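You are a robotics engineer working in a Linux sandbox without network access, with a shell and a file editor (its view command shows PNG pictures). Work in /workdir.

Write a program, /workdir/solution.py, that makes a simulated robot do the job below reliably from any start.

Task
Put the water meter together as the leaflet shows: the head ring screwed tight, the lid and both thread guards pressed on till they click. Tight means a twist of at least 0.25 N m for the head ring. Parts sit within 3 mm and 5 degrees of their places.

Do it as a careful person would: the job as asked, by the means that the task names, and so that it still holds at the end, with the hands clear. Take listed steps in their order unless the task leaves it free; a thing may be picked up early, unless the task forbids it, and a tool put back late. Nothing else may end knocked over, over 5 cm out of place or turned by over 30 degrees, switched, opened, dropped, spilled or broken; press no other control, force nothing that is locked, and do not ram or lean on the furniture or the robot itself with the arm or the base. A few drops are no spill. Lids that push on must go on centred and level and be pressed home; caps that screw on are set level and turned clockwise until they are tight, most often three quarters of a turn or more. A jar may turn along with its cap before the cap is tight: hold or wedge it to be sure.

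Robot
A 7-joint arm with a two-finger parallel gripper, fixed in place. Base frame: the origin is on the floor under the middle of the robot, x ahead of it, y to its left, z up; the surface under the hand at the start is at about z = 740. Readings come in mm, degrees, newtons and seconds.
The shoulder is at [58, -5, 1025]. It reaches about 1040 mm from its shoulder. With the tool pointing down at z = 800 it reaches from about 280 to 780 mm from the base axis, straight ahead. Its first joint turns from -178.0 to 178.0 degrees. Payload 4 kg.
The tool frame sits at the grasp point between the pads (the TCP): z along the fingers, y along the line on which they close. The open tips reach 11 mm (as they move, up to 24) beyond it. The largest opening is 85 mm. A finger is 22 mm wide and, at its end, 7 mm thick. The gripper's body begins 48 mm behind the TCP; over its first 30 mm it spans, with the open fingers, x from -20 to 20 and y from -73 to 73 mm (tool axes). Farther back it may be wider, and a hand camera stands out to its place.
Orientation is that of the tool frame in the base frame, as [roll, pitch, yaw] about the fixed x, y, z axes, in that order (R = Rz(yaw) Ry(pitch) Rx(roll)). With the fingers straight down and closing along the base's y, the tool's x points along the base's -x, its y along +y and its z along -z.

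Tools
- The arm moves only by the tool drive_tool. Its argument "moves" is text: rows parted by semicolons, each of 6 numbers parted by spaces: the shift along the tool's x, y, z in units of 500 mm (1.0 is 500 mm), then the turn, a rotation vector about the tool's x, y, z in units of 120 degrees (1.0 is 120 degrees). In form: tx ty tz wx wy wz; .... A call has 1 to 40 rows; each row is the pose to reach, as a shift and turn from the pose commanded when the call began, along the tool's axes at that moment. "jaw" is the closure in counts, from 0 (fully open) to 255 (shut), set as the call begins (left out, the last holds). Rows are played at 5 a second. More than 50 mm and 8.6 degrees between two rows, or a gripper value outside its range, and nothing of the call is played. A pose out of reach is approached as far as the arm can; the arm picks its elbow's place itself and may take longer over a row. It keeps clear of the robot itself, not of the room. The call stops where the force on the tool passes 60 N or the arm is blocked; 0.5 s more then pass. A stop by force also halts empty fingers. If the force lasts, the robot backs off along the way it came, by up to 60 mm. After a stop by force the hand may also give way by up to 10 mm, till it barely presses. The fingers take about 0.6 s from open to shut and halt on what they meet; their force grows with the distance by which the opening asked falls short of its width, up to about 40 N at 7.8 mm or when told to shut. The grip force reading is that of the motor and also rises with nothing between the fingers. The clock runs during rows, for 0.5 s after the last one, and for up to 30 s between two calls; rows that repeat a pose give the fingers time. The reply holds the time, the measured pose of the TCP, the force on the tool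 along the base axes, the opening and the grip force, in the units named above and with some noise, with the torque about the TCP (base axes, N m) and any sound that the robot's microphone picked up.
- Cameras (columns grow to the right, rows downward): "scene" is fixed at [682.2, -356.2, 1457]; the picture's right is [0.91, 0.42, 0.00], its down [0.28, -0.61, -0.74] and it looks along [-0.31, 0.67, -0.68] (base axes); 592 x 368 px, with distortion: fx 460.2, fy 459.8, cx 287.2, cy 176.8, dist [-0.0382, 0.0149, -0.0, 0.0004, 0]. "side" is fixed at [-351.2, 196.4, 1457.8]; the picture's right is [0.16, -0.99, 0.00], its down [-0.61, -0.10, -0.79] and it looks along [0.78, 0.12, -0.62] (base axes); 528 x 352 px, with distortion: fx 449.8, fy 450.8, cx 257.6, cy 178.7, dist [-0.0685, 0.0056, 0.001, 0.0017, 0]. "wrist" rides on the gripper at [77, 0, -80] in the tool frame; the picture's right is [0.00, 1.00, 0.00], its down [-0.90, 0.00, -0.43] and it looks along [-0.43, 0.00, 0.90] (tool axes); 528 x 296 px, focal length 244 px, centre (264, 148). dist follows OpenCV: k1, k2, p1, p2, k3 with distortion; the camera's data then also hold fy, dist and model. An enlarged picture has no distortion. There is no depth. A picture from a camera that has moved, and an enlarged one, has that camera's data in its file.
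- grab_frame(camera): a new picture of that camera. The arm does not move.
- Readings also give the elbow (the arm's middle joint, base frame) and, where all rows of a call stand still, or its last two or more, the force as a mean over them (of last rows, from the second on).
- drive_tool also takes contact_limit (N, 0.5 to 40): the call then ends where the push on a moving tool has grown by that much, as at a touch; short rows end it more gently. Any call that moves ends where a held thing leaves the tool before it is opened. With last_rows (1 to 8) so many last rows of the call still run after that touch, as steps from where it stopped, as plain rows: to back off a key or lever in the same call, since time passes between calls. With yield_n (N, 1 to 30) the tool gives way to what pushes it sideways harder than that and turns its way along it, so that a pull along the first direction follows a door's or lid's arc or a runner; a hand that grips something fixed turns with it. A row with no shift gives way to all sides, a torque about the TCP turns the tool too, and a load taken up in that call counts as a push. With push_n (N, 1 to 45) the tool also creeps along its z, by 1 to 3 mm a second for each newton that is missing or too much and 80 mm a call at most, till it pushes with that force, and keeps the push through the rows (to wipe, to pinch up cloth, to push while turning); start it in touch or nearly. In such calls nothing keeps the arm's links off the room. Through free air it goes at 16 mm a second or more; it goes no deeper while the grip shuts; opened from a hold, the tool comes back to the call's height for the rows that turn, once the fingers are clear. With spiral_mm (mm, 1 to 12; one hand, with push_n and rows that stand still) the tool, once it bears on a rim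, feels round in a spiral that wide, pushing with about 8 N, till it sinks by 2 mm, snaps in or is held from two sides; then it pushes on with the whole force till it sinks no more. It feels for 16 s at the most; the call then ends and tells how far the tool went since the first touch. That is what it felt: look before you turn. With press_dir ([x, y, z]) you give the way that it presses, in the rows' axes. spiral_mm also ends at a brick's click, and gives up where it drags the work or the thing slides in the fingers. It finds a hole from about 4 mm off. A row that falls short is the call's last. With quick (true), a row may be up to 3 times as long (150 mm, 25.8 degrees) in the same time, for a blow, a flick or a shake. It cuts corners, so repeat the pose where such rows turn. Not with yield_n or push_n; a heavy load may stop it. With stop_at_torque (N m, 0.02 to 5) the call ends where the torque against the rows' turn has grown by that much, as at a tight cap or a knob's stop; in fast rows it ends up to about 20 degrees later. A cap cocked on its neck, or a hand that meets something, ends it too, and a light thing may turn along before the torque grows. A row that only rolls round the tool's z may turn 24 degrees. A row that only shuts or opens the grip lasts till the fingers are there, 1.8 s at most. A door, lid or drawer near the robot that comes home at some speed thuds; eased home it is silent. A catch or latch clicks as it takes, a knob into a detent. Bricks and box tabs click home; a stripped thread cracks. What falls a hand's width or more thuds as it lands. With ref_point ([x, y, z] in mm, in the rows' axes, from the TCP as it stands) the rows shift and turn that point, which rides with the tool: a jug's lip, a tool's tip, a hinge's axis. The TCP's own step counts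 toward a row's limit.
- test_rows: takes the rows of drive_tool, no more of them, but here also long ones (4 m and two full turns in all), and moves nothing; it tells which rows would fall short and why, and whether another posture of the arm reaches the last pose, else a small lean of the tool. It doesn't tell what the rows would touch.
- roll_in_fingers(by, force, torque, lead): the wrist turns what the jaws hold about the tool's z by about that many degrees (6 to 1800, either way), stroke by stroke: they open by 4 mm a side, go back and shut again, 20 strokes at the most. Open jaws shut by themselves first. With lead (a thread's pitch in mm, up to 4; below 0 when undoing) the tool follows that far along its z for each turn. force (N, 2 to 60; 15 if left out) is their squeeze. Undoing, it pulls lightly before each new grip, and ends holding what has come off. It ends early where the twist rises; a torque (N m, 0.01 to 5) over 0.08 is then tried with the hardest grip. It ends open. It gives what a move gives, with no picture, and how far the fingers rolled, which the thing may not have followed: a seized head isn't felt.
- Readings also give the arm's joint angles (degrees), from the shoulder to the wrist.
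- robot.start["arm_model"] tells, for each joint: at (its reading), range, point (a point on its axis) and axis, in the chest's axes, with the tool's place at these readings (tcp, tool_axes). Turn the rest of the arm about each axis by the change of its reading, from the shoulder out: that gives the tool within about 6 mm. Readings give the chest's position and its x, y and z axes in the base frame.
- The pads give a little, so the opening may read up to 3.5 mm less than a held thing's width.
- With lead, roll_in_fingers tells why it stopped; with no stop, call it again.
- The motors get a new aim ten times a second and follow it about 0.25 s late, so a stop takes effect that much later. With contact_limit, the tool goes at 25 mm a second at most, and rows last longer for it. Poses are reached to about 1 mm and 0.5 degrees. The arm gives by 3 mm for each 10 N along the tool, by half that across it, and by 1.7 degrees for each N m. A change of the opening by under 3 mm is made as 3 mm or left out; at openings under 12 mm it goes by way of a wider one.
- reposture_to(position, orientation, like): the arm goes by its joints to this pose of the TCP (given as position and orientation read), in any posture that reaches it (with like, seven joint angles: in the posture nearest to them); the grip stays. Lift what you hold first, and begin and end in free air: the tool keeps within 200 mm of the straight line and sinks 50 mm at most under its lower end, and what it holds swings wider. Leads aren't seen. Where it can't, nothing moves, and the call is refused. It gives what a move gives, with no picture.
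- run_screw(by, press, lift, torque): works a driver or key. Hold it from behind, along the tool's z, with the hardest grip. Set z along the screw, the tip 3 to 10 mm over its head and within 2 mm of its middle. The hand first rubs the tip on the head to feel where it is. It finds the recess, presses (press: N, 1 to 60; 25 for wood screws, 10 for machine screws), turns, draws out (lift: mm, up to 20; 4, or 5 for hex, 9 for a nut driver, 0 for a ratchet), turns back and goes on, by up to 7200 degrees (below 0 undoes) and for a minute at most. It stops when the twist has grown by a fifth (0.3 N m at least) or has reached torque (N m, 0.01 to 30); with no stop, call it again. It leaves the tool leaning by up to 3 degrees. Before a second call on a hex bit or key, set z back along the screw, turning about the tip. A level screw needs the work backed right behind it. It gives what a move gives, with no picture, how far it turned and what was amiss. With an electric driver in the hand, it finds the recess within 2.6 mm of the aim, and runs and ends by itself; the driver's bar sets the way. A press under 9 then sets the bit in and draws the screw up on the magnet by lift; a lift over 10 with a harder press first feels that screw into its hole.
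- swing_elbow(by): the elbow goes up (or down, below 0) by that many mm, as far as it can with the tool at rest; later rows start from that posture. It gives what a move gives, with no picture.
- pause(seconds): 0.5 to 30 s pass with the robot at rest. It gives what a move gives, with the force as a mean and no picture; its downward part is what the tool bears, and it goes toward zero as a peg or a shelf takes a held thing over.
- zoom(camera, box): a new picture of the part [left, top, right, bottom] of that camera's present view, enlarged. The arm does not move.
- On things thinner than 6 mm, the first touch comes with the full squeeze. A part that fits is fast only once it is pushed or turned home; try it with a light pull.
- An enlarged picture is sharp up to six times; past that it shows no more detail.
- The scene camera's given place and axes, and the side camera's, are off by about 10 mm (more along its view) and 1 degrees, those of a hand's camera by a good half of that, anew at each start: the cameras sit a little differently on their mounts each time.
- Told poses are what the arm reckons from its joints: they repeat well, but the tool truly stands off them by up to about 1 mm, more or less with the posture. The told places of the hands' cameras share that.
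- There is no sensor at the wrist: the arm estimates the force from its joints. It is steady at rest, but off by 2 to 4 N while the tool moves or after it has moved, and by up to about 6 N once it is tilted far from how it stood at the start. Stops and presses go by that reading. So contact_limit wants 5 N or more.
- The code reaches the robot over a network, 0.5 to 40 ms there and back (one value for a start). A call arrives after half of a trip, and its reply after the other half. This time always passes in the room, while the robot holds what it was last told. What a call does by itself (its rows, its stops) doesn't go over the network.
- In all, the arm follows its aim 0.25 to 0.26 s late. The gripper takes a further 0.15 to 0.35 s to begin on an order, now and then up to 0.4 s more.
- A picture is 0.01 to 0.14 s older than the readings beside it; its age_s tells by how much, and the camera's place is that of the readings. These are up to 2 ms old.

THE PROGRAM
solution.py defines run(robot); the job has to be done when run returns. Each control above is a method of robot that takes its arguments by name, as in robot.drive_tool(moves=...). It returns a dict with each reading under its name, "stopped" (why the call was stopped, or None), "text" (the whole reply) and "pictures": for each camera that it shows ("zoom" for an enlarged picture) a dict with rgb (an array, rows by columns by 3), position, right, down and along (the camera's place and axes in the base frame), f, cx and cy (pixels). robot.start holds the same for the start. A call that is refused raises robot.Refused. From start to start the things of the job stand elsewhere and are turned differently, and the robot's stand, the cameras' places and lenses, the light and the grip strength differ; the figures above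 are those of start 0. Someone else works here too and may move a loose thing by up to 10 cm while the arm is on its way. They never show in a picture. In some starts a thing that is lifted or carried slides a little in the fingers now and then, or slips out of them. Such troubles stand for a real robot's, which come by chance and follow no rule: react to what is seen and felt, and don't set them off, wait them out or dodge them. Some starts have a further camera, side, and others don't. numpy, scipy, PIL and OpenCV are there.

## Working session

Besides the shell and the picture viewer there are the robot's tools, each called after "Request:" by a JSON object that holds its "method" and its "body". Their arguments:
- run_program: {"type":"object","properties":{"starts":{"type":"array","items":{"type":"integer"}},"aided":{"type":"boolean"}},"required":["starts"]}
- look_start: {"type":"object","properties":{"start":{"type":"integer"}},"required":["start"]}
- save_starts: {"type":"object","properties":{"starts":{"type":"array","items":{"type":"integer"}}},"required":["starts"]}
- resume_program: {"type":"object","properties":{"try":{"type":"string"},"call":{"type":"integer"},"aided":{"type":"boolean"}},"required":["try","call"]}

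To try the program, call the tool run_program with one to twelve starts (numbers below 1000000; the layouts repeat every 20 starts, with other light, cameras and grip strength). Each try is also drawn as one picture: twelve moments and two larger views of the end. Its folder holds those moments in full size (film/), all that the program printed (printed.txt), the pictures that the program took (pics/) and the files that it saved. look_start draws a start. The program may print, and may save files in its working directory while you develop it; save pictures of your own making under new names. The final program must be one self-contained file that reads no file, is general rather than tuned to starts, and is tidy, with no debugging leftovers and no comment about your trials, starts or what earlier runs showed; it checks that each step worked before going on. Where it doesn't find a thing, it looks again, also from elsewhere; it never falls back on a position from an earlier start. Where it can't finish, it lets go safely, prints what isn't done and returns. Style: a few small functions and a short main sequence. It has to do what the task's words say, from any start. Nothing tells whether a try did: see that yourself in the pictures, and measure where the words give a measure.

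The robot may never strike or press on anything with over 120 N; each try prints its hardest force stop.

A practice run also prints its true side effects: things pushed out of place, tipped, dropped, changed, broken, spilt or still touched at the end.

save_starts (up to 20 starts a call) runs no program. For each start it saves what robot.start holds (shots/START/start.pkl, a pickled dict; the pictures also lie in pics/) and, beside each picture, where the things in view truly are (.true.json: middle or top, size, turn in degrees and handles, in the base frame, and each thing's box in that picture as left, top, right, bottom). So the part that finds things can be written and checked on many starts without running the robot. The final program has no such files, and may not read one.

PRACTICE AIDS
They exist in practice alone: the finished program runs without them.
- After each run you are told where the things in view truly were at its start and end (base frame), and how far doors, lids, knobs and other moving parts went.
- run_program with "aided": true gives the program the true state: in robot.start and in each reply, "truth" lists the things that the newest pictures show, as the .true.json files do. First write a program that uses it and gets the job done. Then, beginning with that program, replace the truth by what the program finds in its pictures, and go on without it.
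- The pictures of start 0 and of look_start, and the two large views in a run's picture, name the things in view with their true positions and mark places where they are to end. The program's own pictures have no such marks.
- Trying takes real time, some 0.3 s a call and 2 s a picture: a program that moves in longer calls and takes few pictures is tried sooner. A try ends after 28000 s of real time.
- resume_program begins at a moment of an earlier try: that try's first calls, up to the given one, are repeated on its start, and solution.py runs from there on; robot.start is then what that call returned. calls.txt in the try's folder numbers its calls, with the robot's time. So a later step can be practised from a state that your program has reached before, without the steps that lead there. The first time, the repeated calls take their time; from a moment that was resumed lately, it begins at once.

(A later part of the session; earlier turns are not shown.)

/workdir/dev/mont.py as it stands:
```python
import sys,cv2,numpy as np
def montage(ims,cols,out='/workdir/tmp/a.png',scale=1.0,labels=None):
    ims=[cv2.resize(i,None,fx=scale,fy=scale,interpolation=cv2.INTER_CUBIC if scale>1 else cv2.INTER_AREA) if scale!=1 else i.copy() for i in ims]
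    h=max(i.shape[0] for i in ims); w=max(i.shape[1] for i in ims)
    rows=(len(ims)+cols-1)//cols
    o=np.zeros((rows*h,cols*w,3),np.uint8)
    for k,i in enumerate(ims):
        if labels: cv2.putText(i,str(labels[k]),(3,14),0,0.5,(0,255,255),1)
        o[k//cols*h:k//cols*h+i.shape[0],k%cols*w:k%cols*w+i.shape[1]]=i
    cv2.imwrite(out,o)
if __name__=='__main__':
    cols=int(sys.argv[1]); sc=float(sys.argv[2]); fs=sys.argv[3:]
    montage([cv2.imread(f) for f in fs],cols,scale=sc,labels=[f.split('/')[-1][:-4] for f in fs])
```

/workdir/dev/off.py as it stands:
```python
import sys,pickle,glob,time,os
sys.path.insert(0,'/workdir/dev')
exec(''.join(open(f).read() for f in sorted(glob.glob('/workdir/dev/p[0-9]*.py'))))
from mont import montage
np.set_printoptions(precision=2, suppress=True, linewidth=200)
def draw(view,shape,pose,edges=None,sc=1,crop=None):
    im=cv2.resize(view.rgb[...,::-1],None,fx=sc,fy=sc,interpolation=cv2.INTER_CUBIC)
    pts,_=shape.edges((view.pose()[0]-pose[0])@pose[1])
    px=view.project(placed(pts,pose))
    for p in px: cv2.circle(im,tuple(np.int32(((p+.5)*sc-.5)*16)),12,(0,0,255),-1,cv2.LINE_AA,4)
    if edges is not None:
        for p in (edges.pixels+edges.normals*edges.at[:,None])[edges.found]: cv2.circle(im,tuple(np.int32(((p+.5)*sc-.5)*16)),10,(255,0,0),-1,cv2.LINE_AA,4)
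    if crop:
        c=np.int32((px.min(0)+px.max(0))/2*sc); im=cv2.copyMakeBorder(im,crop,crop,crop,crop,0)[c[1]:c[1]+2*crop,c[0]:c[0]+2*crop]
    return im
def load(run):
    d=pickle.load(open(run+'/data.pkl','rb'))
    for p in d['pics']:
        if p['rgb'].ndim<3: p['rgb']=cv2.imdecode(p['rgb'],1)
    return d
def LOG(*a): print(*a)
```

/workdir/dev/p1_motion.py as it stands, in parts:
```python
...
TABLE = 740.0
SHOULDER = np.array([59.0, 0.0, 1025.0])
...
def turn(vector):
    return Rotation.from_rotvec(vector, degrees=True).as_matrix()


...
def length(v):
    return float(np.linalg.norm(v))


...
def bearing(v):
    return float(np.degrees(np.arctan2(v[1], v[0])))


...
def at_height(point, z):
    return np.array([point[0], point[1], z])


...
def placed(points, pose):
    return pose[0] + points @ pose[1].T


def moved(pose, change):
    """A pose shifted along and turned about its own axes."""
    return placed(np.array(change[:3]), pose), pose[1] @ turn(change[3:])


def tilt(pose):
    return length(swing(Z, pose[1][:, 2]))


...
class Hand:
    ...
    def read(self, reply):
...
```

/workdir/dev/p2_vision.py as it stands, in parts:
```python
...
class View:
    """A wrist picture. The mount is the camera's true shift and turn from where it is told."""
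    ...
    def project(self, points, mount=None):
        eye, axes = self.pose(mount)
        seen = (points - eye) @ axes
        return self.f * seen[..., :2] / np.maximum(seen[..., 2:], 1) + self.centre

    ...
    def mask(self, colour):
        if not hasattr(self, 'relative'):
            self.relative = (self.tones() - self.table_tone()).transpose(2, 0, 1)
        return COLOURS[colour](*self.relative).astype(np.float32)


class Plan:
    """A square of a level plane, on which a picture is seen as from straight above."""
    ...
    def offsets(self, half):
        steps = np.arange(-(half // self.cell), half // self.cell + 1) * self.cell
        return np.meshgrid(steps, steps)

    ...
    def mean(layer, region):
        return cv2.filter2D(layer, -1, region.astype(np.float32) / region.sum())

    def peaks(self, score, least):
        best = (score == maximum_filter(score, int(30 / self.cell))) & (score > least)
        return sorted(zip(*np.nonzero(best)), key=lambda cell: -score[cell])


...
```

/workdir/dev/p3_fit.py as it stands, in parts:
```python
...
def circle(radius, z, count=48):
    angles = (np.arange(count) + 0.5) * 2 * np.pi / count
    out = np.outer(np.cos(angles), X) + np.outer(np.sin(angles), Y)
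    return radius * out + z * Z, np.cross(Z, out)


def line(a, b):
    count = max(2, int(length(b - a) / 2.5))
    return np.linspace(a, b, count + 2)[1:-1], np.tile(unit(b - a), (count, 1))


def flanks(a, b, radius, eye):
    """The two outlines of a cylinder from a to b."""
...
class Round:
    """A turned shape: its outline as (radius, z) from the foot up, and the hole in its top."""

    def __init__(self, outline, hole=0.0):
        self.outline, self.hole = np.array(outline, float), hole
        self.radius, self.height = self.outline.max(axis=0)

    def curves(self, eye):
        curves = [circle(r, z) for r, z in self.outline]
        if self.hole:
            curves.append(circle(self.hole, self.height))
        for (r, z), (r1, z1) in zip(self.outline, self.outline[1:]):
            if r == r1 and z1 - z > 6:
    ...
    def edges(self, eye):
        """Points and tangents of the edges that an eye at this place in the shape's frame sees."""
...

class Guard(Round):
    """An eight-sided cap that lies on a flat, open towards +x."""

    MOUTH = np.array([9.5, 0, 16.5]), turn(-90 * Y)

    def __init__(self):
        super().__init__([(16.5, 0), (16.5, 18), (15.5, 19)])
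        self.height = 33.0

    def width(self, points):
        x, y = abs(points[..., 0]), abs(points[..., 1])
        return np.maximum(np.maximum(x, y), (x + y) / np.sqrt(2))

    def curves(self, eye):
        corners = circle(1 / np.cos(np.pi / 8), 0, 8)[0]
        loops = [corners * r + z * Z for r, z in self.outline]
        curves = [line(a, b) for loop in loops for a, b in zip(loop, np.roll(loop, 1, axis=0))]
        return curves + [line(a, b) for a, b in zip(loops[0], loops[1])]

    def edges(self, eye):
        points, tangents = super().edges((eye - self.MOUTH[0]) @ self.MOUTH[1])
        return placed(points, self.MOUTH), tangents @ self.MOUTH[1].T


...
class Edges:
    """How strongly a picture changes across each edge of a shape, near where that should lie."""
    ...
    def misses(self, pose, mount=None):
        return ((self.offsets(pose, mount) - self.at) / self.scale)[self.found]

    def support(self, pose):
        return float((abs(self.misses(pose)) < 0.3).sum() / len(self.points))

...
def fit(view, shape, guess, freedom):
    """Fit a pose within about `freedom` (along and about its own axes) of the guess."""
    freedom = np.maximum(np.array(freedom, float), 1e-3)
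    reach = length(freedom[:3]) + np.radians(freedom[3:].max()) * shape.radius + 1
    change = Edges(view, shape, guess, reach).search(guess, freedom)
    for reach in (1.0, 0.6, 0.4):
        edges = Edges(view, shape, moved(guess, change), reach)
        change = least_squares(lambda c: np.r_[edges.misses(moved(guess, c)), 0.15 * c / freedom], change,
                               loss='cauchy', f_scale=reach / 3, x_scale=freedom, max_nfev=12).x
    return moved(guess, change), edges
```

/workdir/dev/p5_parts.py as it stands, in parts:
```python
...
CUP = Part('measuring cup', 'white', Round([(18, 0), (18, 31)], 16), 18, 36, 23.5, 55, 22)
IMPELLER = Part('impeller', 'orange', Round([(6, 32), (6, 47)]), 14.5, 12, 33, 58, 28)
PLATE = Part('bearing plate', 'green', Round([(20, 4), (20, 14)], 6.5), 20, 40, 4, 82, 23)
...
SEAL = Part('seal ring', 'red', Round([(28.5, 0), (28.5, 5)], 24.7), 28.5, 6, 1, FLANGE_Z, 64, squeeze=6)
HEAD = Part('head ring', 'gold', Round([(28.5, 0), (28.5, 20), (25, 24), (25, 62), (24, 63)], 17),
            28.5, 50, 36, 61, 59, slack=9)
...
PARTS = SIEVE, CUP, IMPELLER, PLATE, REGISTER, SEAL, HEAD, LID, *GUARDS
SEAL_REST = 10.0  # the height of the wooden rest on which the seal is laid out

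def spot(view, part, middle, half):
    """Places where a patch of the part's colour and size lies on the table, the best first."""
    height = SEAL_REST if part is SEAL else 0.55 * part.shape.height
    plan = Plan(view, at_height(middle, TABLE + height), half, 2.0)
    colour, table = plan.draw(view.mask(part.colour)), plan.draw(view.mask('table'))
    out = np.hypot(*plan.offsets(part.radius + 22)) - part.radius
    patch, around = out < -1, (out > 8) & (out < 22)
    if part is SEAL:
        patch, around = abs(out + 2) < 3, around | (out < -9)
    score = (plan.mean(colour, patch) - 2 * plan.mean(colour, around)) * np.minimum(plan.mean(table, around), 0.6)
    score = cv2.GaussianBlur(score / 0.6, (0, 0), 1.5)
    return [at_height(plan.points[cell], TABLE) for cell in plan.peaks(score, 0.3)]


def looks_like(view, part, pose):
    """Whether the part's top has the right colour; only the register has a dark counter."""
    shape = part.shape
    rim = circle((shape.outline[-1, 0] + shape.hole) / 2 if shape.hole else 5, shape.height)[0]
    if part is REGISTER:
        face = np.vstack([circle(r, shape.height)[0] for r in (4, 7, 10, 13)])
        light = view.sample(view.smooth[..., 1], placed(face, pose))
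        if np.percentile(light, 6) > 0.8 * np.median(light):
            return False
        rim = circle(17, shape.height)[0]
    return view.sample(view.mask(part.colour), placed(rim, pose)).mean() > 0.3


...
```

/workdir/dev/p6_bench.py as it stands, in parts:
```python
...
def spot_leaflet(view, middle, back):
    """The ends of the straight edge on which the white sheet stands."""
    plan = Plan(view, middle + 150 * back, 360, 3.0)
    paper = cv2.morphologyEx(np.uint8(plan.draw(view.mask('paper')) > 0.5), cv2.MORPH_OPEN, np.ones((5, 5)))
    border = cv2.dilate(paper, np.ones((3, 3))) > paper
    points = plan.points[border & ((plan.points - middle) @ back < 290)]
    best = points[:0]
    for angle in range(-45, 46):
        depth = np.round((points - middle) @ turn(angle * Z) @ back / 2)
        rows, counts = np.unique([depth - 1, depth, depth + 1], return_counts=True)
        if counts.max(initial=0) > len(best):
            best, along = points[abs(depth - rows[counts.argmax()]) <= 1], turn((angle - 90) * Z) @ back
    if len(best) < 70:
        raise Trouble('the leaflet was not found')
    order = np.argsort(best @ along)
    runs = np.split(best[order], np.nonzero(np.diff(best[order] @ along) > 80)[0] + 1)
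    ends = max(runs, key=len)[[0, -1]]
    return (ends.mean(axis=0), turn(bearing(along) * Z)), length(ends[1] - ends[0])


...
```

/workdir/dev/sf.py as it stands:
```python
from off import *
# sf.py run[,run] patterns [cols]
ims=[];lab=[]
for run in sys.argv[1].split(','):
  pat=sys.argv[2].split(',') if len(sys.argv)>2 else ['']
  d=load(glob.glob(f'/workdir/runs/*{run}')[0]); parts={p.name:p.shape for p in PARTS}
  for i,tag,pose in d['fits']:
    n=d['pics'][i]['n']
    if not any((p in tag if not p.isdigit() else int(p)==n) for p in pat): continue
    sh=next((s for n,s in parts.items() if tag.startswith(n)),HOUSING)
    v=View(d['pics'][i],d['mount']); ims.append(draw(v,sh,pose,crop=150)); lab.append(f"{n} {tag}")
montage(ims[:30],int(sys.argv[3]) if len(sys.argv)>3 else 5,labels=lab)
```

View /workdir/tmp/a.png

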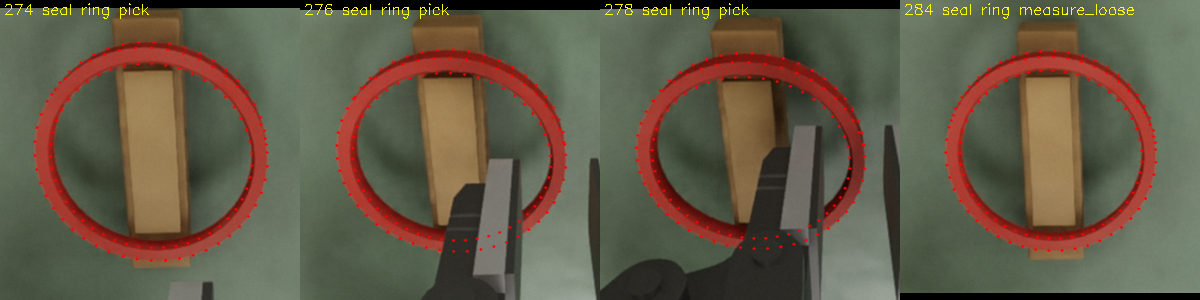

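```bash
cd /workdir/dev; python3 - <<'E'
s=open('p3_fit.py').read()
s=s.replace('''class Guard(Round):''','''class Impeller(Round):
    """Eight vanes on a shaft with a knob."""

    period = 45

    def __init__(self):
        super().__init__([(14.3, 0), (14.3, 19), (3, 19), (3, 32), (6, 32), (6, 47)])

    def width(self, points):
        radius, angle = super().width(points), np.arctan2(points[..., 1], points[..., 0])
        between = (radius * abs((angle + np.pi / 8) % (np.pi / 4) - np.pi / 8) > 0.8) & (points[..., 2] < 19)
        return np.where(between & (radius > 4), 99, radius)

    def curves(self, eye):
        curves = [circle(6, 32, 24), circle(6, 47, 32), *flanks(32 * Z, 47 * Z, 6, eye)]
        for angle, y in product(range(0, 360, 45), (-0.8, 0.8)):
            corners = np.array([[5, y, 19], [14.3, y, 19], [14.3, y, 0], [5, y, 0]]) @ turn(angle * Z)
            curves += [line(a, b) for a, b in zip(corners, corners[1:])]
        return curves


class Guard(Round):''')
s=s.replace('''    """A turned shape: its outline as (radius, z) from the foot up, and the hole in its top."""
''','''    """A turned shape: its outline as (radius, z) from the foot up, and the hole in its top."""

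    period = 0  # the spin after which it looks the same again
''')
s=s.replace('''    MOUTH = np.array''','''    period = 180
    MOUTH = np.array''')
a=s.index("        change = least_squares(lambda c: np.r_[edges.misses")
s=s[:a]+'''        soft = reach / 2
        change = least_squares(lambda c: np.r_[soft * np.arctan(edges.misses(moved(guess, c)) / soft), c / freedom],
                               change, x_scale=freedom, max_nfev=12).x
    return moved(guess, change), edges
'''
open('p3_fit.py','w').write(s)
s=open('p5_parts.py').read()
s=s.replace("Round([(6, 32), (6, 47)])","Impeller()")
open('p5_parts.py','w').write(s)
E
cat > t10.py <<'E'
from off import *
d=load('/workdir/runs/021_start0')
ims=[];lab=[]
for i,tag,pose in d['fits']:
    p=d['pics'][i]
    if tag.startswith('imp') and p['n'] in (26,117,121,125,133,147,172,224):
        v=View(p,d['mount']); T=[t for t in p['truth'] if t['name']=='impeller'][0]
        g=(np.array(T['centre'])-23.5*Z,np.eye(3))
        t0=time.time()
        f=[fit(v,IMPELLER.shape,moved(g,[0,0,0,0,0,s]),[4,4,4,3,3,8]) for s in (0,15,30)]
        q,e=max(f,key=lambda f:f[1].support(f[0]))
        print(p['n'],placed(23.5*Z,q),T['centre'],round(bearing(q[1][:,0])%45),T['yaw']%45,round(tilt(q),1),T['tilt'],[round(e.support(q),2) for q,e in f],round(time.time()-t0,2))
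        ims.append(draw(v,IMPELLER.shape,q,sc=2,crop=200)); lab.append(p['n'])
W=[p for p in d['pics'] if p['f']<260]
v=View(W[1],d['mount']); ims+=[W[1]['rgb'][:,64:-64,::-1].copy(),np.uint8(255*np.dstack([v.mask('paper'),v.mask('table'),v.mask('table')*0]))[:,64:-64].copy()]; lab+=['','']
montage(ims,4,labels=lab)
E
python3 t10.py
```

```text
26 [379.81 242.52 763.93] [380.0, 243.0, 763.0] 28 31.0 0.7 0 [0.5, 0.56, 0.56] 1.27
117 [379.89 242.95 764.14] [380.0, 243.0, 763.0] 18 31.0 0.4 0 [0.49, 0.6, 0.58] 0.9
121 [379.77 242.85 764.39] [380.0, 243.0, 763.0] 26 31.0 0.4 0 [0.55, 0.55, 0.57] 0.91
125 [451.35 325.27 865.56] [452.0, 326.0, 865.0] 28 41.0 0.9 0 [0.48, 0.51, 0.57] 0.86
133 [450.23 325.76 855.95] [450.0, 327.0, 857.0] 23 41.0 2.3 3 [0.51, 0.55, 0.53] 0.86
147 [449.12 326.79 857.13] [450.0, 328.0, 857.0] 26 41.0 0.5 3 [0.53, 0.46, 0.57] 0.88
172 [449.53 327.57 857.92] [450.0, 327.0, 856.0] 31 5.0 0.9 2 [0.49, 0.49, 0.58] 0.84
224 [450.84 326.4  821.81] [451.0, 327.0, 821.0] 44 18.0 0.4 0 [0.51, 0.5, 0.5] 1.12
```

View /workdir/tmp/a.png

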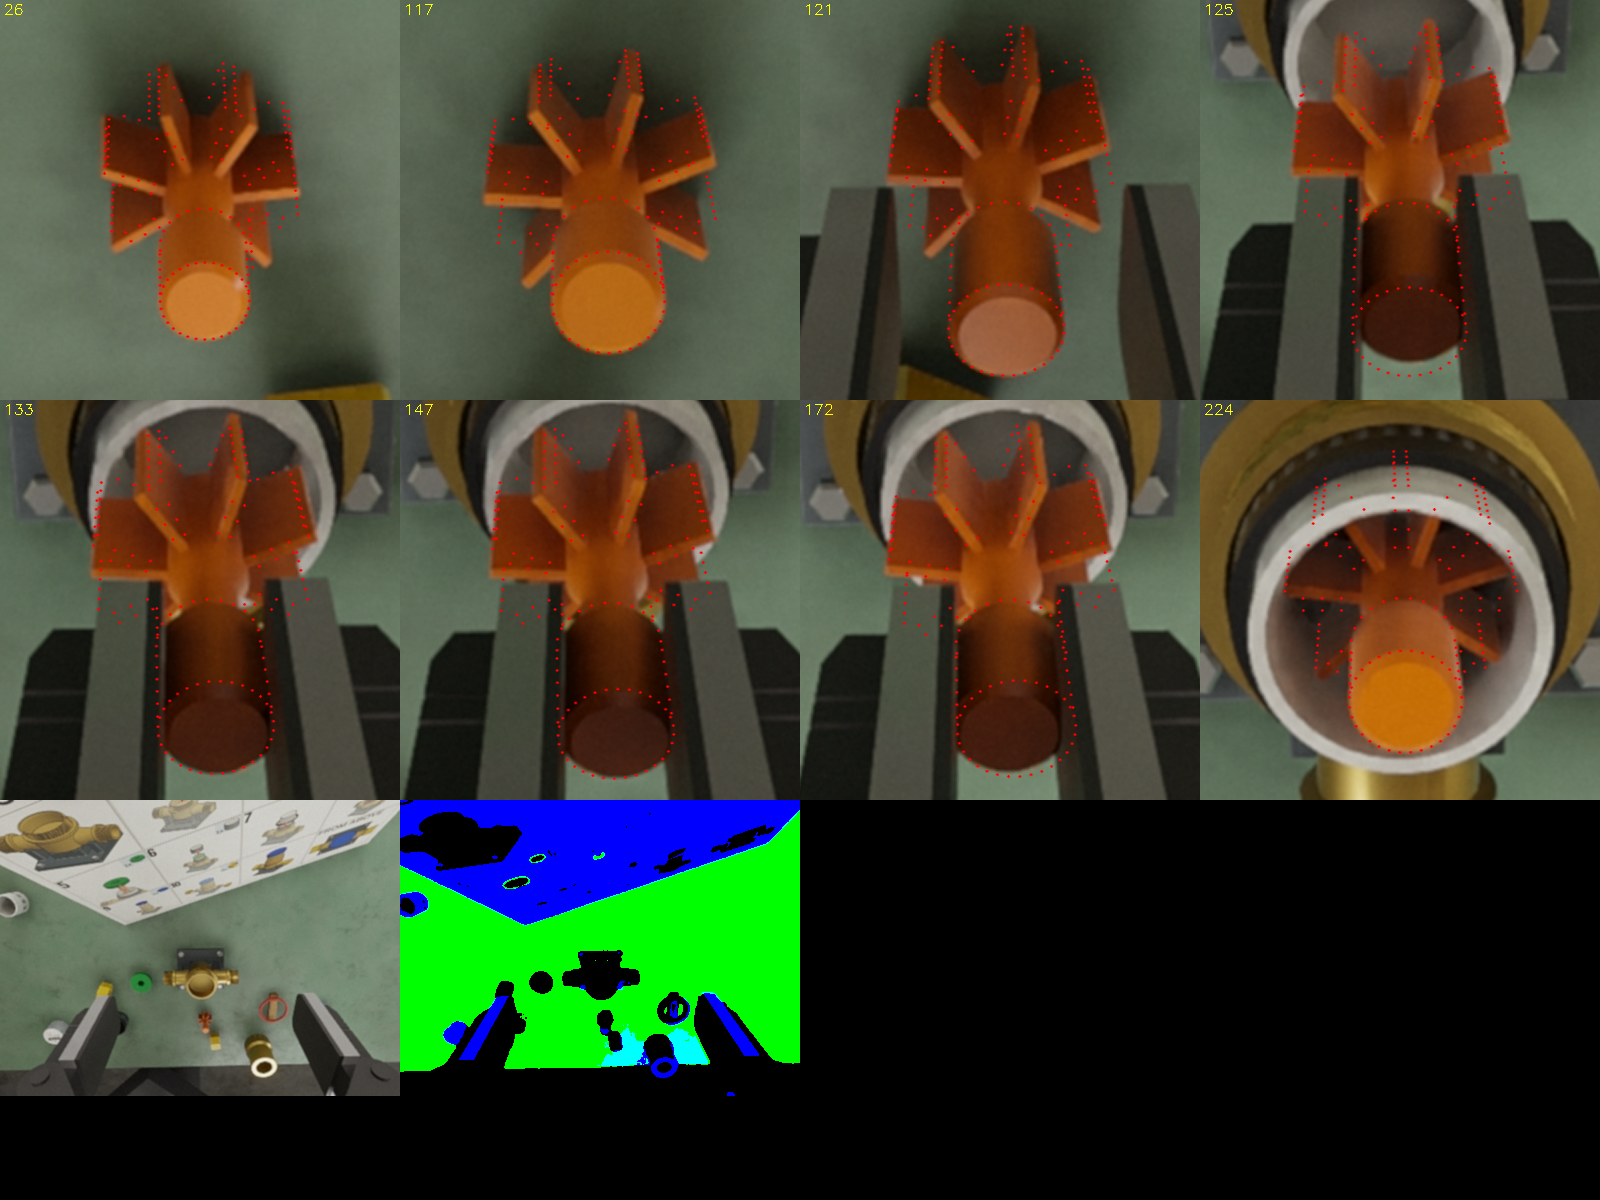

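```bash
cd /workdir/dev; python3 - <<'E'
s=open('p3_fit.py').read()
a=s.index('class Impeller'); b=s.index('class Guard')
s=s[:a]+'''class Impeller(Round):
    """Seven vanes on a shaft with a knob."""

    period = 360 / 7

    def __init__(self):
        super().__init__([(14.3, 0), (14.3, 19), (4.8, 19), (4.8, 32), (6, 32), (6, 46), (5, 47)])

    def width(self, points):
        radius = super().width(points)
        aside = radius * np.sin(abs(np.angle((points[..., 0] + 1j * points[..., 1]) ** 7)) / 7)
        return np.where((aside > 0.7) & (radius > 4.8) & (points[..., 2] < 19), 99, radius)

    def curves(self, eye):
        curves = [circle(r, z, 24) for r, z in self.outline[-3:]] + flanks(32 * Z, 46 * Z, 6, eye)
        for vane, y in product(range(7), (-0.7, 0.7)):
            corners = np.array([[5, y, 19], [14.3, y, 19], [14.3, y, 0], [5, y, 0]]) @ turn(vane * self.period * Z)
            curves += [line(a, b) for a, b in zip(corners, corners[1:])]
        return curves


'''+s[b:]
open('p3_fit.py','w').write(s)
s=open('p6_bench.py').read()
s=s.replace("    border = cv2.dilate(paper, np.ones((3, 3))) > paper\n","    border = (cv2.dilate(paper, np.ones((3, 3))) > paper) & (plan.draw(view.mask('table')) > 0.3)\n")
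open('p6_bench.py','w').write(s)
s=open('t10.py').read()
s=s.replace('(0,15,30)','(0,17,34)').replace("%45","%51.43").replace("montage(ims,4","H=d['housing']; back=H[1][:,1]*np.sign(H[1][:,1]@(H[0]-SHOULDER))\nfor w in W[:4]:\n  try: r=spot_leaflet(View(w,d['mount']),H[0],back); print(r[0][0],bearing(r[0][1][:,0]),r[1])\n  except Trouble: print('no')\nims=ims[:8]\nmontage(ims,4")
open('t10.py','w').write(s)
E
python3 t10.py
```

```text
26 [379.19 242.43 763.45] [380.0, 243.0, 763.0] 12 11.71 0.8 0 [0.8, 0.81, 0.46] 1.32
117 [379.82 242.54 764.  ] [380.0, 243.0, 763.0] 12 11.71 0.4 0 [0.86, 0.86, 0.52] 0.99
121 [379.62 242.28 763.74] [380.0, 243.0, 763.0] 12 11.71 0.9 0 [0.81, 0.82, 0.51] 1.19
125 [451.49 325.23 864.41] [452.0, 326.0, 865.0] 14 15.29 0.5 0 [0.62, 0.72, 0.55] 0.88
133 [450.08 326.63 857.45] [450.0, 327.0, 857.0] 15 15.29 2.4 3 [0.62, 0.74, 0.5] 1.18
147 [449.22 327.1  857.61] [450.0, 328.0, 857.0] 15 15.29 2.2 3 [0.74, 0.79, 0.5] 0.95
172 [450.05 326.58 856.5 ] [450.0, 327.0, 856.0] 11 11.43 1.2 2 [0.72, 0.76, 0.57] 1.14
224 [450.89 326.4  821.66] [451.0, 327.0, 821.0] 11 11.57 0.9 0 [0.62, 0.6, 0.48] 0.9
[612.43 383.89 740.  ] -27.13588876240379 417.25891242728414
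[378.43 622.39 740.  ] -74.13588876240378 305.7646153497817
no
no
```

View /workdir/tmp/a.png

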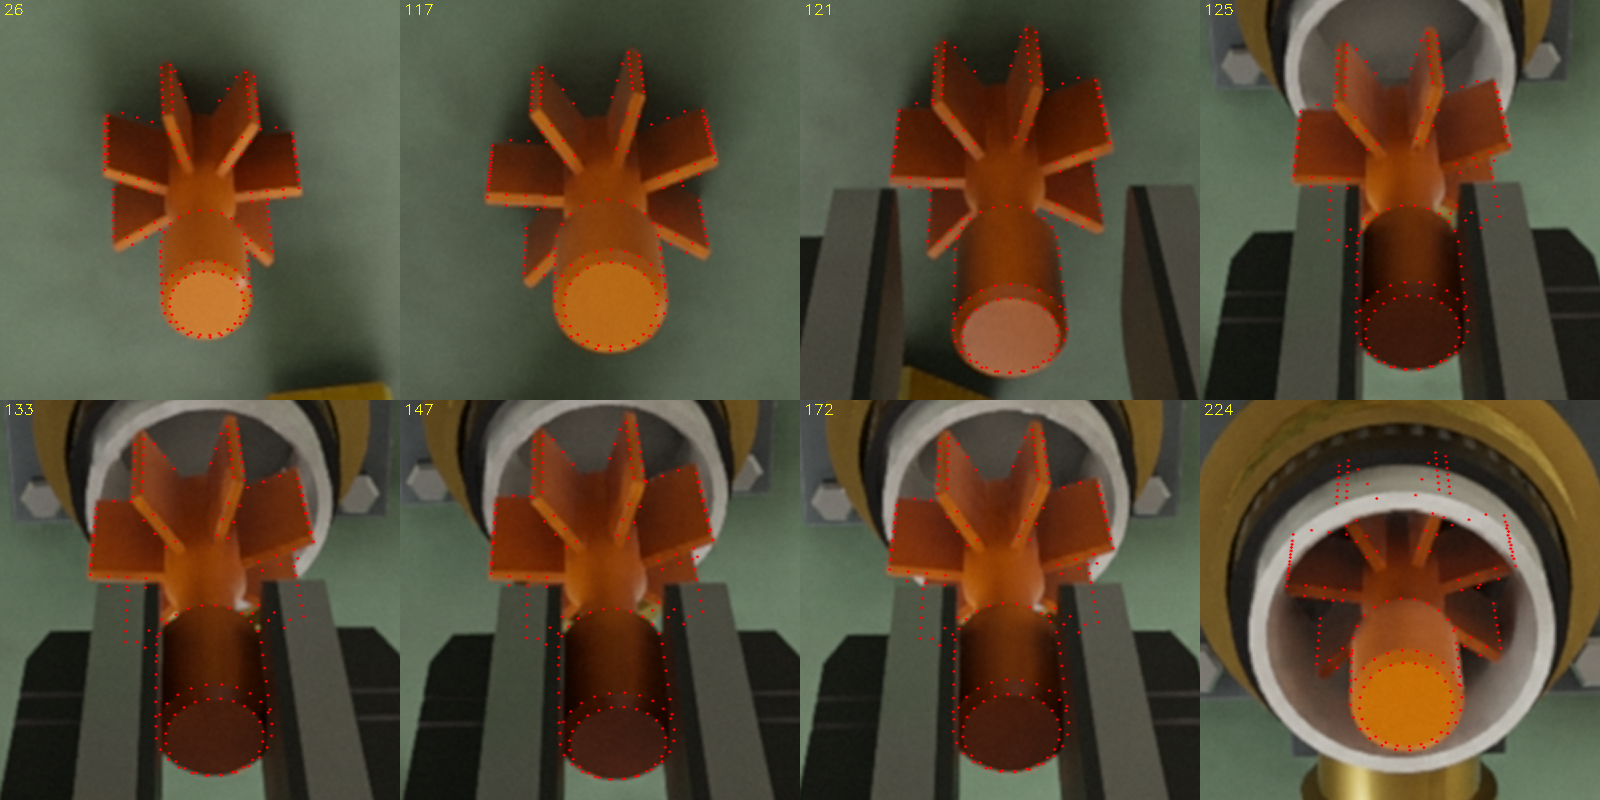

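```bash
cd /workdir/dev; grep -E '^see#[0-9]+ no (head|second|thread)' ../runs/021_start0/log.txt | cut -c1-150 | sed 's/measure_loose<note_parts<survey//'; python3 sf.py 021_start0 'head ring,guard' 6
```

```text
see#30 no head ring  [417.22 139.59 744.42] d [ 5.11 11.02  4.42] rot [-0.  0. -0.] tilt 0.0 sup 0.27 col True ('T', [4
see#31 no head ring  [292.17 422.33 736.76] d [-11.94  -4.24  -3.24] rot [-0.  0.  0.] tilt 0.0 sup 0.07 col False ('T'
see#32 no head ring  [352.54 187.14 737.02] d [ -9.57 -11.43  -2.98] rot [-0.  0. -0.] tilt 0.0 sup 0.04 col False ('T'
see#41 no head ring  [351.75 185.37 731.59] d [-18.36  -7.2   -8.41] rot [0. 0. 0.] tilt 0.0 sup 0.13 col False ('T', [
see#42 no head ring  [418.64 113.2  743.6 ] d [-1.47  0.63  3.6 ] rot [-0. -0.  0.] tilt 0.0 sup 0.21 col True ('T', [4
see#43 no head ring  [875.28 -95.5  741.65] d [9.17 3.93 1.65] rot [-0.  0. -0.] tilt 0.0 sup 0.16 col True ('T', [405.
see#50 no head ring  [ 65.53 603.61 733.  ] d [-10.58  -0.96  -7.  ] rot [ 0. -0. -0.] tilt 0.0 sup 0.12 col True ('T',
see#51 no head ring  [398.89 131.93 739.42] d [-1.22 -4.64 -0.58] rot [-0. -0.  0.] tilt 0.0 sup 0.15 col True ('T', [4
see#55 no head ring  [ 77.86 605.49 743.23] d [-2.25  2.91  3.23] rot [-0. -0.  0.] tilt 0.0 sup 0.12 col False ('T', [
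see#56 no head ring  [420.13 345.38 733.17] d [10.02 -9.19 -6.83] rot [ 0. -0.  0.] tilt 0.0 sup 0.15 col False ('T', [
see#59 no head ring  [426.01 131.67 738.95] d [ 5.9   5.1  -1.05] rot [-0. -0.  0.] tilt 0.0 sup 0.18 col True ('T', [4
see#60 no head ring  [102.21 572.19 741.22] d [-1.9  -8.38  1.22] rot [ 0. -0. -0.] tilt 0.0 sup 0.11 col False ('T', [
see#63 no head ring  [426.59 107.33 739.84] d [-1.52 -1.24 -0.16] rot [ 0.  0. -0.] tilt 0.0 sup 0.16 col True ('T', [4
see#64 no head ring  [376.33 105.16 740.44] d [0.22 0.59 0.44] rot [ 0.  0. -0.] tilt 0.0 sup 0.16 col True ('T', [405.
see#67 no head ring  [404.04 105.94 740.31] d [ 1.93 -0.63  0.31] rot [-0.  0. -0.] tilt 0.0 sup 0.43 col True ('T', [4
see#70 no head ring  [404.26 113.5  739.28] d [ 2.15 -7.08 -0.72] rot [ 0. -0.  0.] tilt 0.0 sup 0.21 col True ('T', [4
```

View /workdir/tmp/a.png

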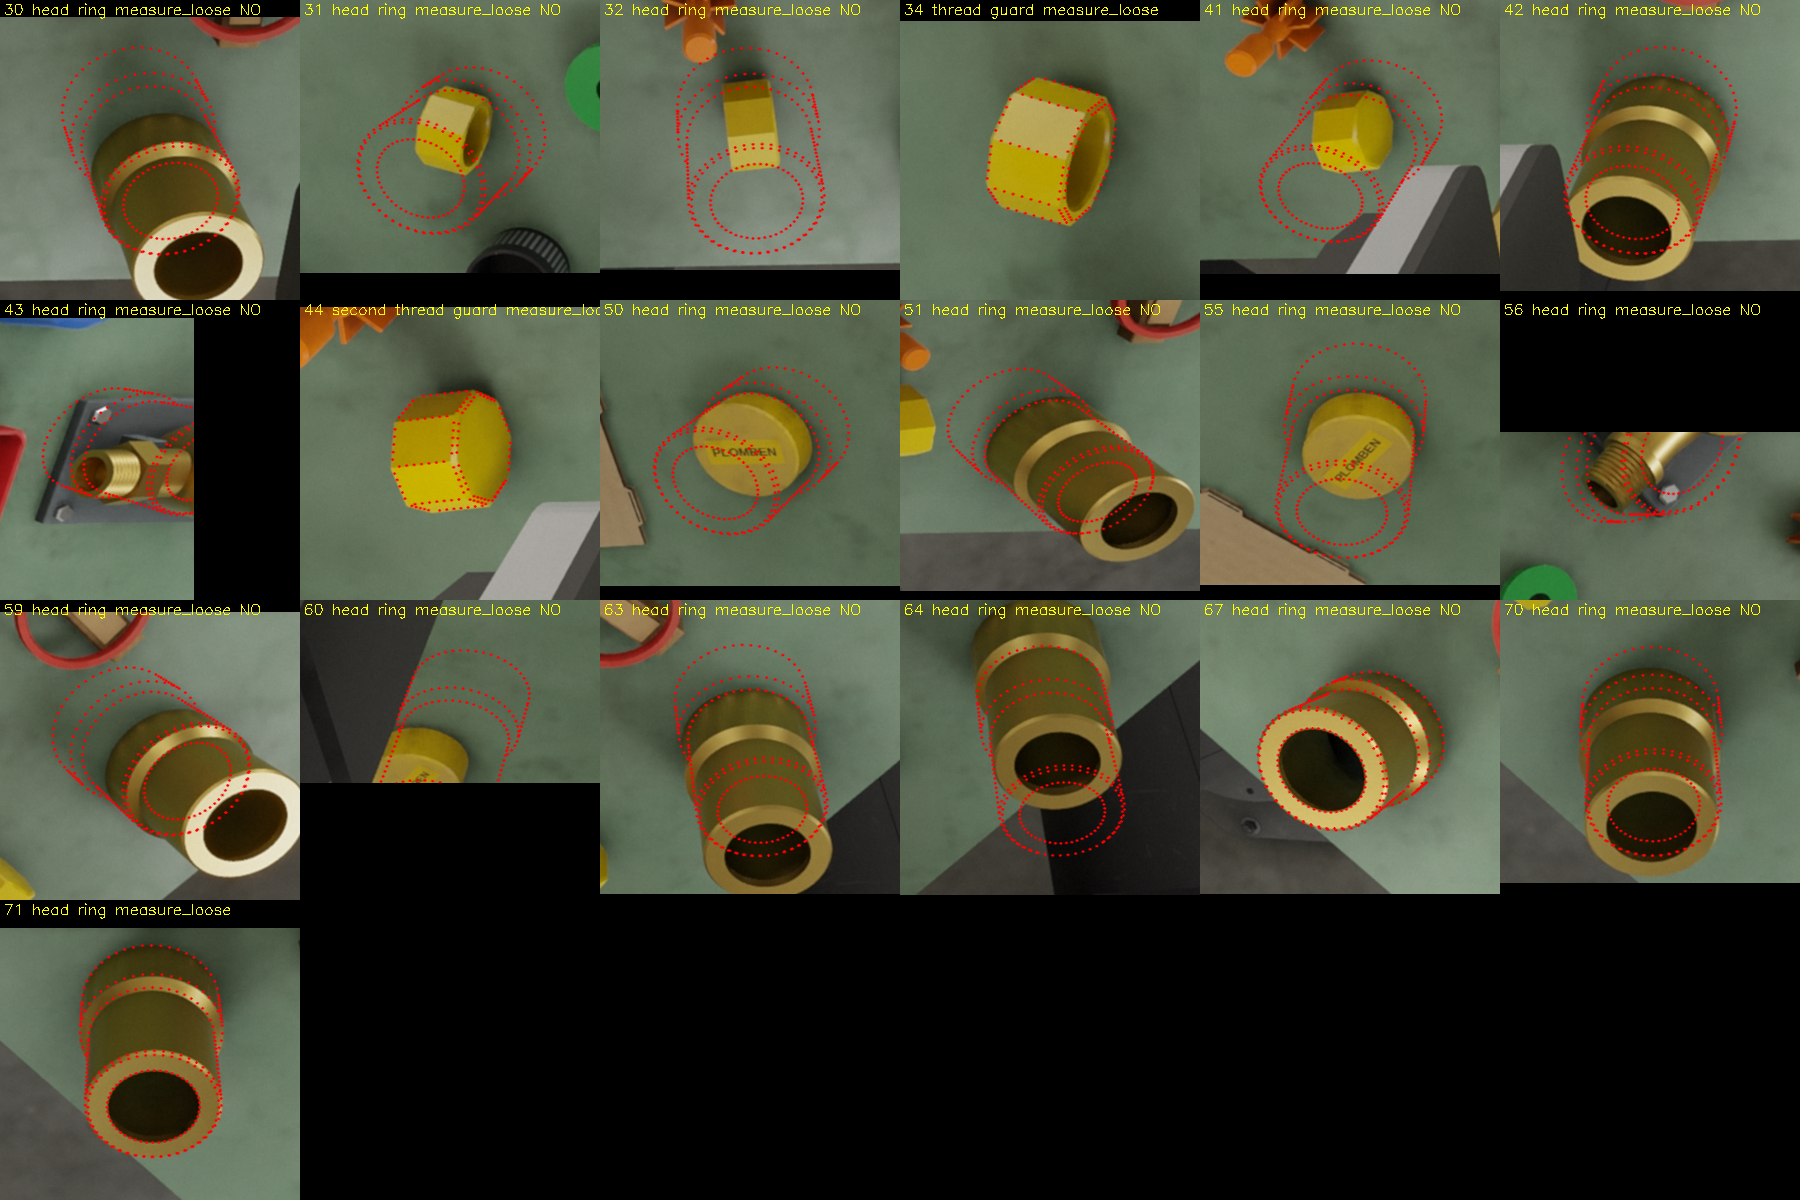

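```bash
cd /workdir/dev; python3 - <<'E'
s=open('p5_parts.py').read()
a=s.index('def spot('); b=s.index('def looks_like')
s=s[:a]+'''def spot(view, part, middle, half):
    """Places where a patch of the part's colour and size lies on the table, the best first."""
    heights = [SEAL_REST] if part is SEAL else np.array([0.1, 0.5, 0.9]) * part.shape.height
    plans = [Plan(view, at_height(middle, TABLE + height), half, 2.0) for height in heights]
    colour, table = ([plan.draw(mask) for plan in plans] for mask in map(view.mask, (part.colour, 'table')))
    plan = plans[0]
    out = np.hypot(*plan.offsets(part.radius + 22)) - part.radius
    patch, around = out < -1, (out > 8) & (out < 22)
    if part is SEAL:
        patch, around = abs(out + 2) < 3, around | (out < -9)
    score = plan.mean(np.mean(colour, axis=0), patch) - 2 * plan.mean(np.min(colour, axis=0), around)
    score *= np.minimum(plan.mean(np.mean(table, axis=0), around) / 0.5, 1)
    return [at_height(plan.points[cell], TABLE) for cell in plan.peaks(cv2.GaussianBlur(score, (0, 0), 1.5), 0.3)]


'''+s[b:]
open('p5_parts.py','w').write(s)
s=open('p6_bench.py').read()
s=s.replace("""    points = plan.points[border & ((plan.points - middle) @ back < 290)]
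    best = points[:0]
    for angle in range(-45, 46):
        depth = np.round((points - middle) @ turn(angle * Z) @ back / 2)
        rows, counts = np.unique([depth - 1, depth, depth + 1], return_counts=True)
        if counts.max(initial=0) > len(best):
            best, along = points[abs(depth - rows[counts.argmax()]) <= 1], turn((angle - 90) * Z) @ back
""","""    points = plan.points[border]
    best = points[:0]
    for angle in range(-45, 46):
        near = abs(((points - middle) @ turn(angle * Z) @ back)[:, None] - np.arange(80, 260, 2)) < 3
        near = near[:, near.sum(axis=0).argmax()]
        if near.sum() > len(best):
            best, along = points[near], turn((angle - 90) * Z) @ back
""")
open('p6_bench.py','w').write(s)
E
python3 t10.py | tail -4
cat > t7.py <<'E'
from off import *
import json
S=[]
for run in sys.argv[1:]:
    d=load(glob.glob(f'/workdir/runs/{run}*')[0])
    for p in [p for p in d['pics'] if p['f']<260][:10]: S.append((f"{run}#{p['n']}",View(p,d.get('mount',np.zeros(6))),p.get('truth') or d['truth']))
for part in PARTS[:-1]:
    good=[];bad=0;miss=[]
    for name,v,T in S:
        mid=np.array([450,300,740.]) if name[:2]=='02' else np.mean([t['centre'] for t in T if t['name']!='leaflet'],0)
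        P=[np.array(t['centre']) for t in T if t['name']==part.name]
        C=spot(v,part,mid,420)
        for p in {tuple(p) for p in P}:
            px=v.project(np.array(p))
            if not(20<px[0]<508 and 20<px[1]<185): continue
            c=[length((q-p)[:2]) for q in C if length((q-p)[:2])<35]
            (good if c else miss).append(c[0] if c else name)
        bad+=len([q for q in C if all(length((q-p)[:2])>25 for p in P)])
    print(part.name,len(good),'worst',np.sort(good)[::-1][:5],'miss',miss,'bad',bad)
E
python3 t7.py 020 021
cat > t11.py <<'E'
from off import *
V=[]
for run in ('020_start0','021_start0','009_start20','009_start21'):
    d=load('/workdir/runs/'+run)
    m=d.get('mount',np.zeros(6))
    T=[t for t in d['truth'] if t['name']=='head ring'][0]; g=(at_height(T['centre'],TABLE),np.eye(3))
    for p in d['pics']:
        v=View(p,m); px=v.project(placed(np.array([[0,0,0],[0,0,63.]]),g))
        if p['f']>600 and (px>50).all() and (px[:,0]<480).all() and (px[:,1]<250).all():
            q,e=fit(v,HEAD.shape,g,[8,8,6,0,0,0]); print(run,p['n'],q[0]-g[0],e.support(q)); V.append((v,q))
montage([draw(v,HEAD.shape,q,sc=2,crop=260) for v,q in V[:6]],3)
pickle.dump(V,open('/workdir/tmp/head.pkl','wb'))
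E
python3 t11.py
```

```text
[612.43 383.89 740.  ] -27.13588876240379 417.25891242728414
[564.43 403.39 740.  ] -27.13588876240379 330.0545409474016
no
no
sieve basket 11 worst [17.03  2.83  2.83  2.    2.  ] miss [] bad 36
measuring cup 6 worst [4.12 3.   2.24 1.   1.  ] miss [] bad 105
impeller 13 worst [3.   2.24 2.24 2.24 2.24] miss [] bad 5
bearing plate 12 worst [6.32 4.47 4.   2.83 2.83] miss [] bad 0
dial register 4 worst [3.61 3.   2.24 1.  ] miss [] bad 89
seal ring 13 worst [7.07 5.1  4.24 3.16 3.16] miss [] bad 0
head ring 8 worst [12.21 12.21  3.61  2.24  2.24] miss [] bad 51
dial lid 12 worst [2.24 2.24 2.24 2.24 1.  ] miss [] bad 3
thread guard 18 worst [13.04 13.04 12.04 11.4   7.07] miss ['021#19'] bad 7
020_start0 33 [-0.64 -0.98 -0.62] 0.49063670411985016
020_start0 34 [-0.61 -1.01 -0.6 ] 0.4157303370786517
020_start0 35 [-0.58 -1.22 -1.22] 0.47191011235955055
020_start0 38 [-0.59 -0.62  0.  ] 0.6928838951310862
020_start0 78 [-0.16 -2.13 -0.18] 0.599250936329588
021_start0 30 [-1.55 -2.11 -1.  ] 0.5079365079365079
021_start0 42 [-1.36 -0.67  0.73] 0.40298507462686567
021_start0 51 [-0.48 -3.41 -0.01] 0.4140625
021_start0 59 [-1.79 -1.12 -0.04] 0.41263940520446096
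021_start0 67 [-0.9  -0.02  0.41] 0.4339622641509434
021_start0 70 [-0.78 -2.29 -0.2 ] 0.664179104477612
021_start0 71 [-0.8  -2.25 -0.24] 0.6529850746268657
009_start20 39 [2.27 1.81 4.88] 0.8884462151394422
009_start21 45 [6.35 6.1  0.24] 0.24603174603174602
```

View /workdir/tmp/a.png

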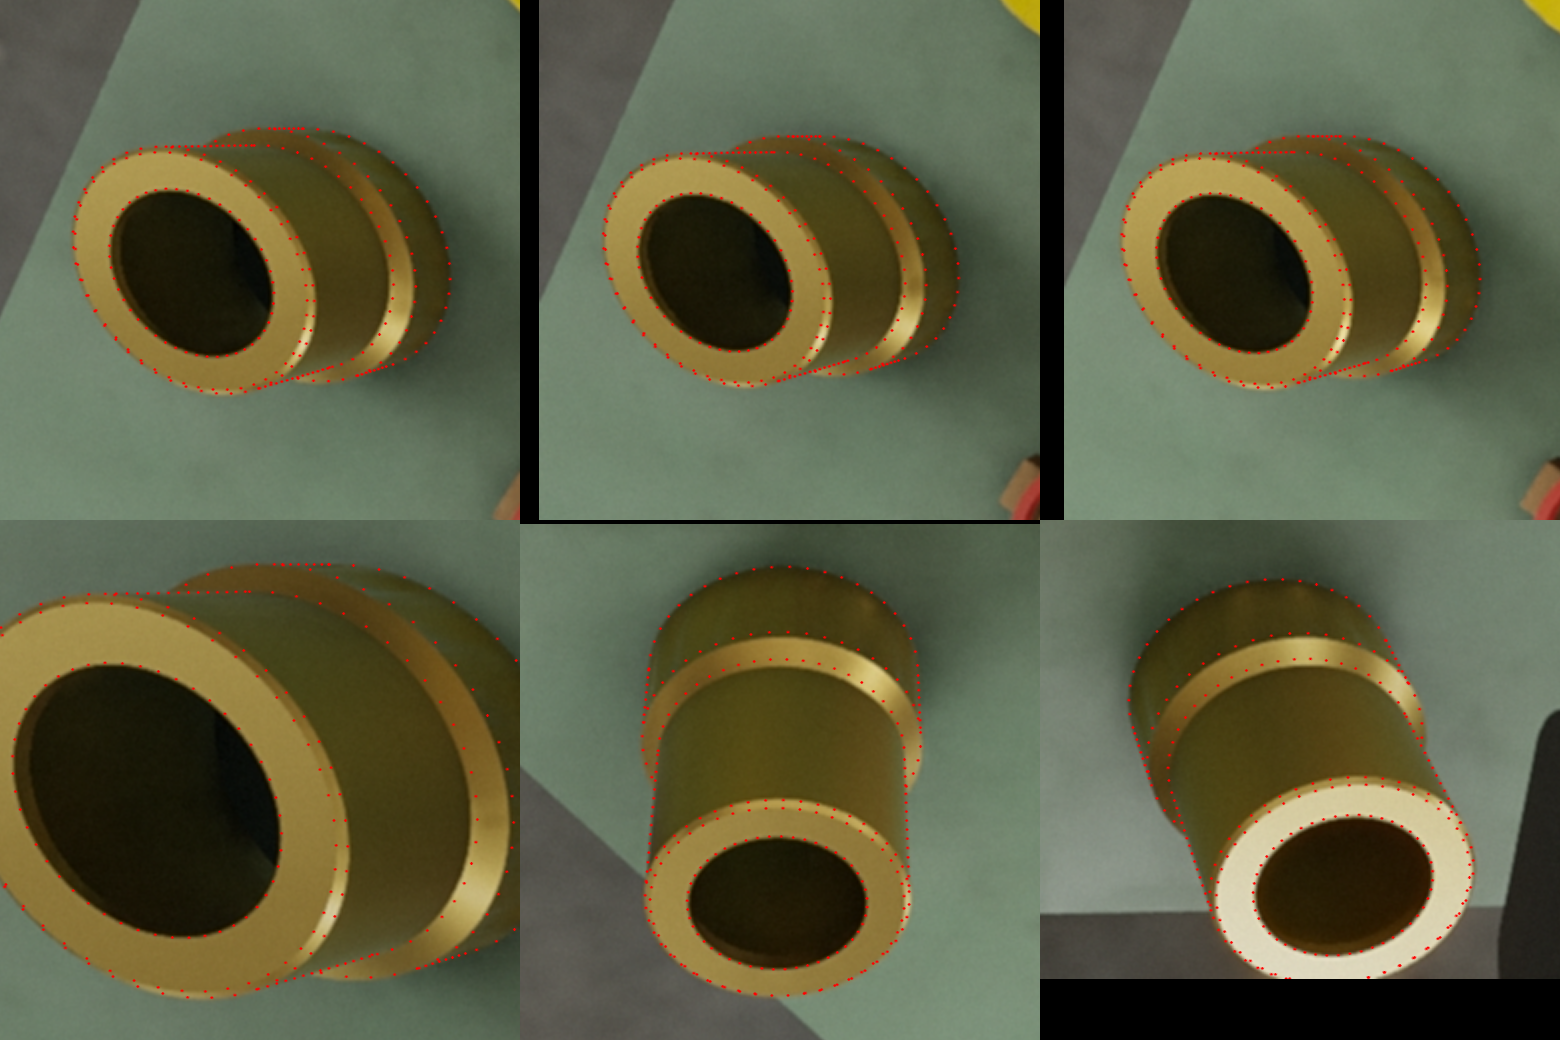

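```bash
cd /workdir/dev; cat > tune.py <<'E'
from off import *
class One(Round):
    def __init__(s,base,r,z): s.outline,s.hole=base.outline,base.hole; s.c=(r,z)
    def curves(s,eye): return [circle(*s.c,64)]
def tune(V,shape,iters=4,free=[3,3,.3,0,0,0]):
    for it in range(iters):
        F=[fit(v,shape,q,free) for v,q in V]; V=[(v,f[0]) for (v,q),f in zip(V,F)]
        print('sup',np.round([e.support(q) for q,e in F],2)[:14])
        cs=[tuple(c) for c in shape.outline]+([(shape.hole,shape.height)] if shape.hole else [])
        new=[]
        for r,z in cs:
            A=[];B=[]
            for v,q in V:
                try: e=Edges(v,One(shape,r,z),q,1.0 if it<2 else .6)
                except (Trouble,ValueError): continue
                P=e.points.copy(); m=e.misses(q)
                e.points=P+.1*P*[1,1,0]/r; a=(e.misses(q)-m)/.1
                e.points=P+.1*Z; b=(e.misses(q)-m)/.1
                A.append(np.c_[a,b]); B.append(m)
            if not A: new.append((r,z)); continue
            A=np.vstack(A);B=np.concatenate(B)
            x=least_squares(lambda x:np.r_[.25*np.arctan((A@x+B)/.25),x*[.5,.5 if z else 50]],[0,0]).x
            new.append((r+x[0],z+x[1]))
        print(np.round(new,1).tolist())
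        shape=Round(new[:len(shape.outline)],new[-1][0] if shape.hole else 0)
        o=shape.outline
        for i in range(len(o)-1):
            if abs(o[i,0]-o[i+1,0])<.5 and o[i+1,1]-o[i,1]>6: o[i:i+2,0]=o[i:i+2,0].mean()
    return V,shape
if __name__=='__main__':
    V=pickle.load(open('/workdir/tmp/head.pkl','rb'))[:12]
    V=[(v,(at_height(q[0],TABLE),q[1])) for v,q in V]
    V,sh=tune(V,Round([(28.5, 0), (28.5, 21), (25, 25), (25, 62), (24, 63)], 17),5)
    montage([draw(v,sh,q,sc=2,crop=260) for v,q in V[2:8]],3)
E
python3 tune.py
```

```text
sup [0.48 0.48 0.48 0.76 0.69 0.53 0.52 0.47 0.54 0.51 0.76 0.74]
[[28.5, -0.0], [28.6, 21.4], [25.0, 26.0], [25.2, 61.7], [24.1, 63.1], [16.7, 63.0]]
sup [0.77 0.72 0.72 0.89 0.91 0.87 0.79 0.77 0.81 0.83 0.92 0.93]
[[28.5, -0.2], [28.6, 21.5], [25.0, 26.0], [25.1, 61.7], [24.2, 63.1], [16.7, 63.1]]
sup [0.78 0.73 0.73 0.88 0.9  0.89 0.81 0.78 0.86 0.84 0.93 0.93]
[[28.5, -0.2], [28.6, 21.5], [25.0, 26.0], [25.1, 61.7], [24.2, 63.1], [16.7, 63.1]]
sup [0.78 0.72 0.72 0.87 0.9  0.89 0.81 0.78 0.87 0.85 0.93 0.93]
[[28.5, -0.2], [28.6, 21.5], [25.0, 26.0], [25.1, 61.7], [24.2, 63.1], [16.7, 63.1]]
sup [0.78 0.72 0.73 0.88 0.9  0.9  0.82 0.78 0.87 0.84 0.93 0.93]
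[[28.5, -0.2], [28.6, 21.5], [25.0, 26.0], [25.1, 61.7], [24.2, 63.1], [16.7, 63.1]]
```

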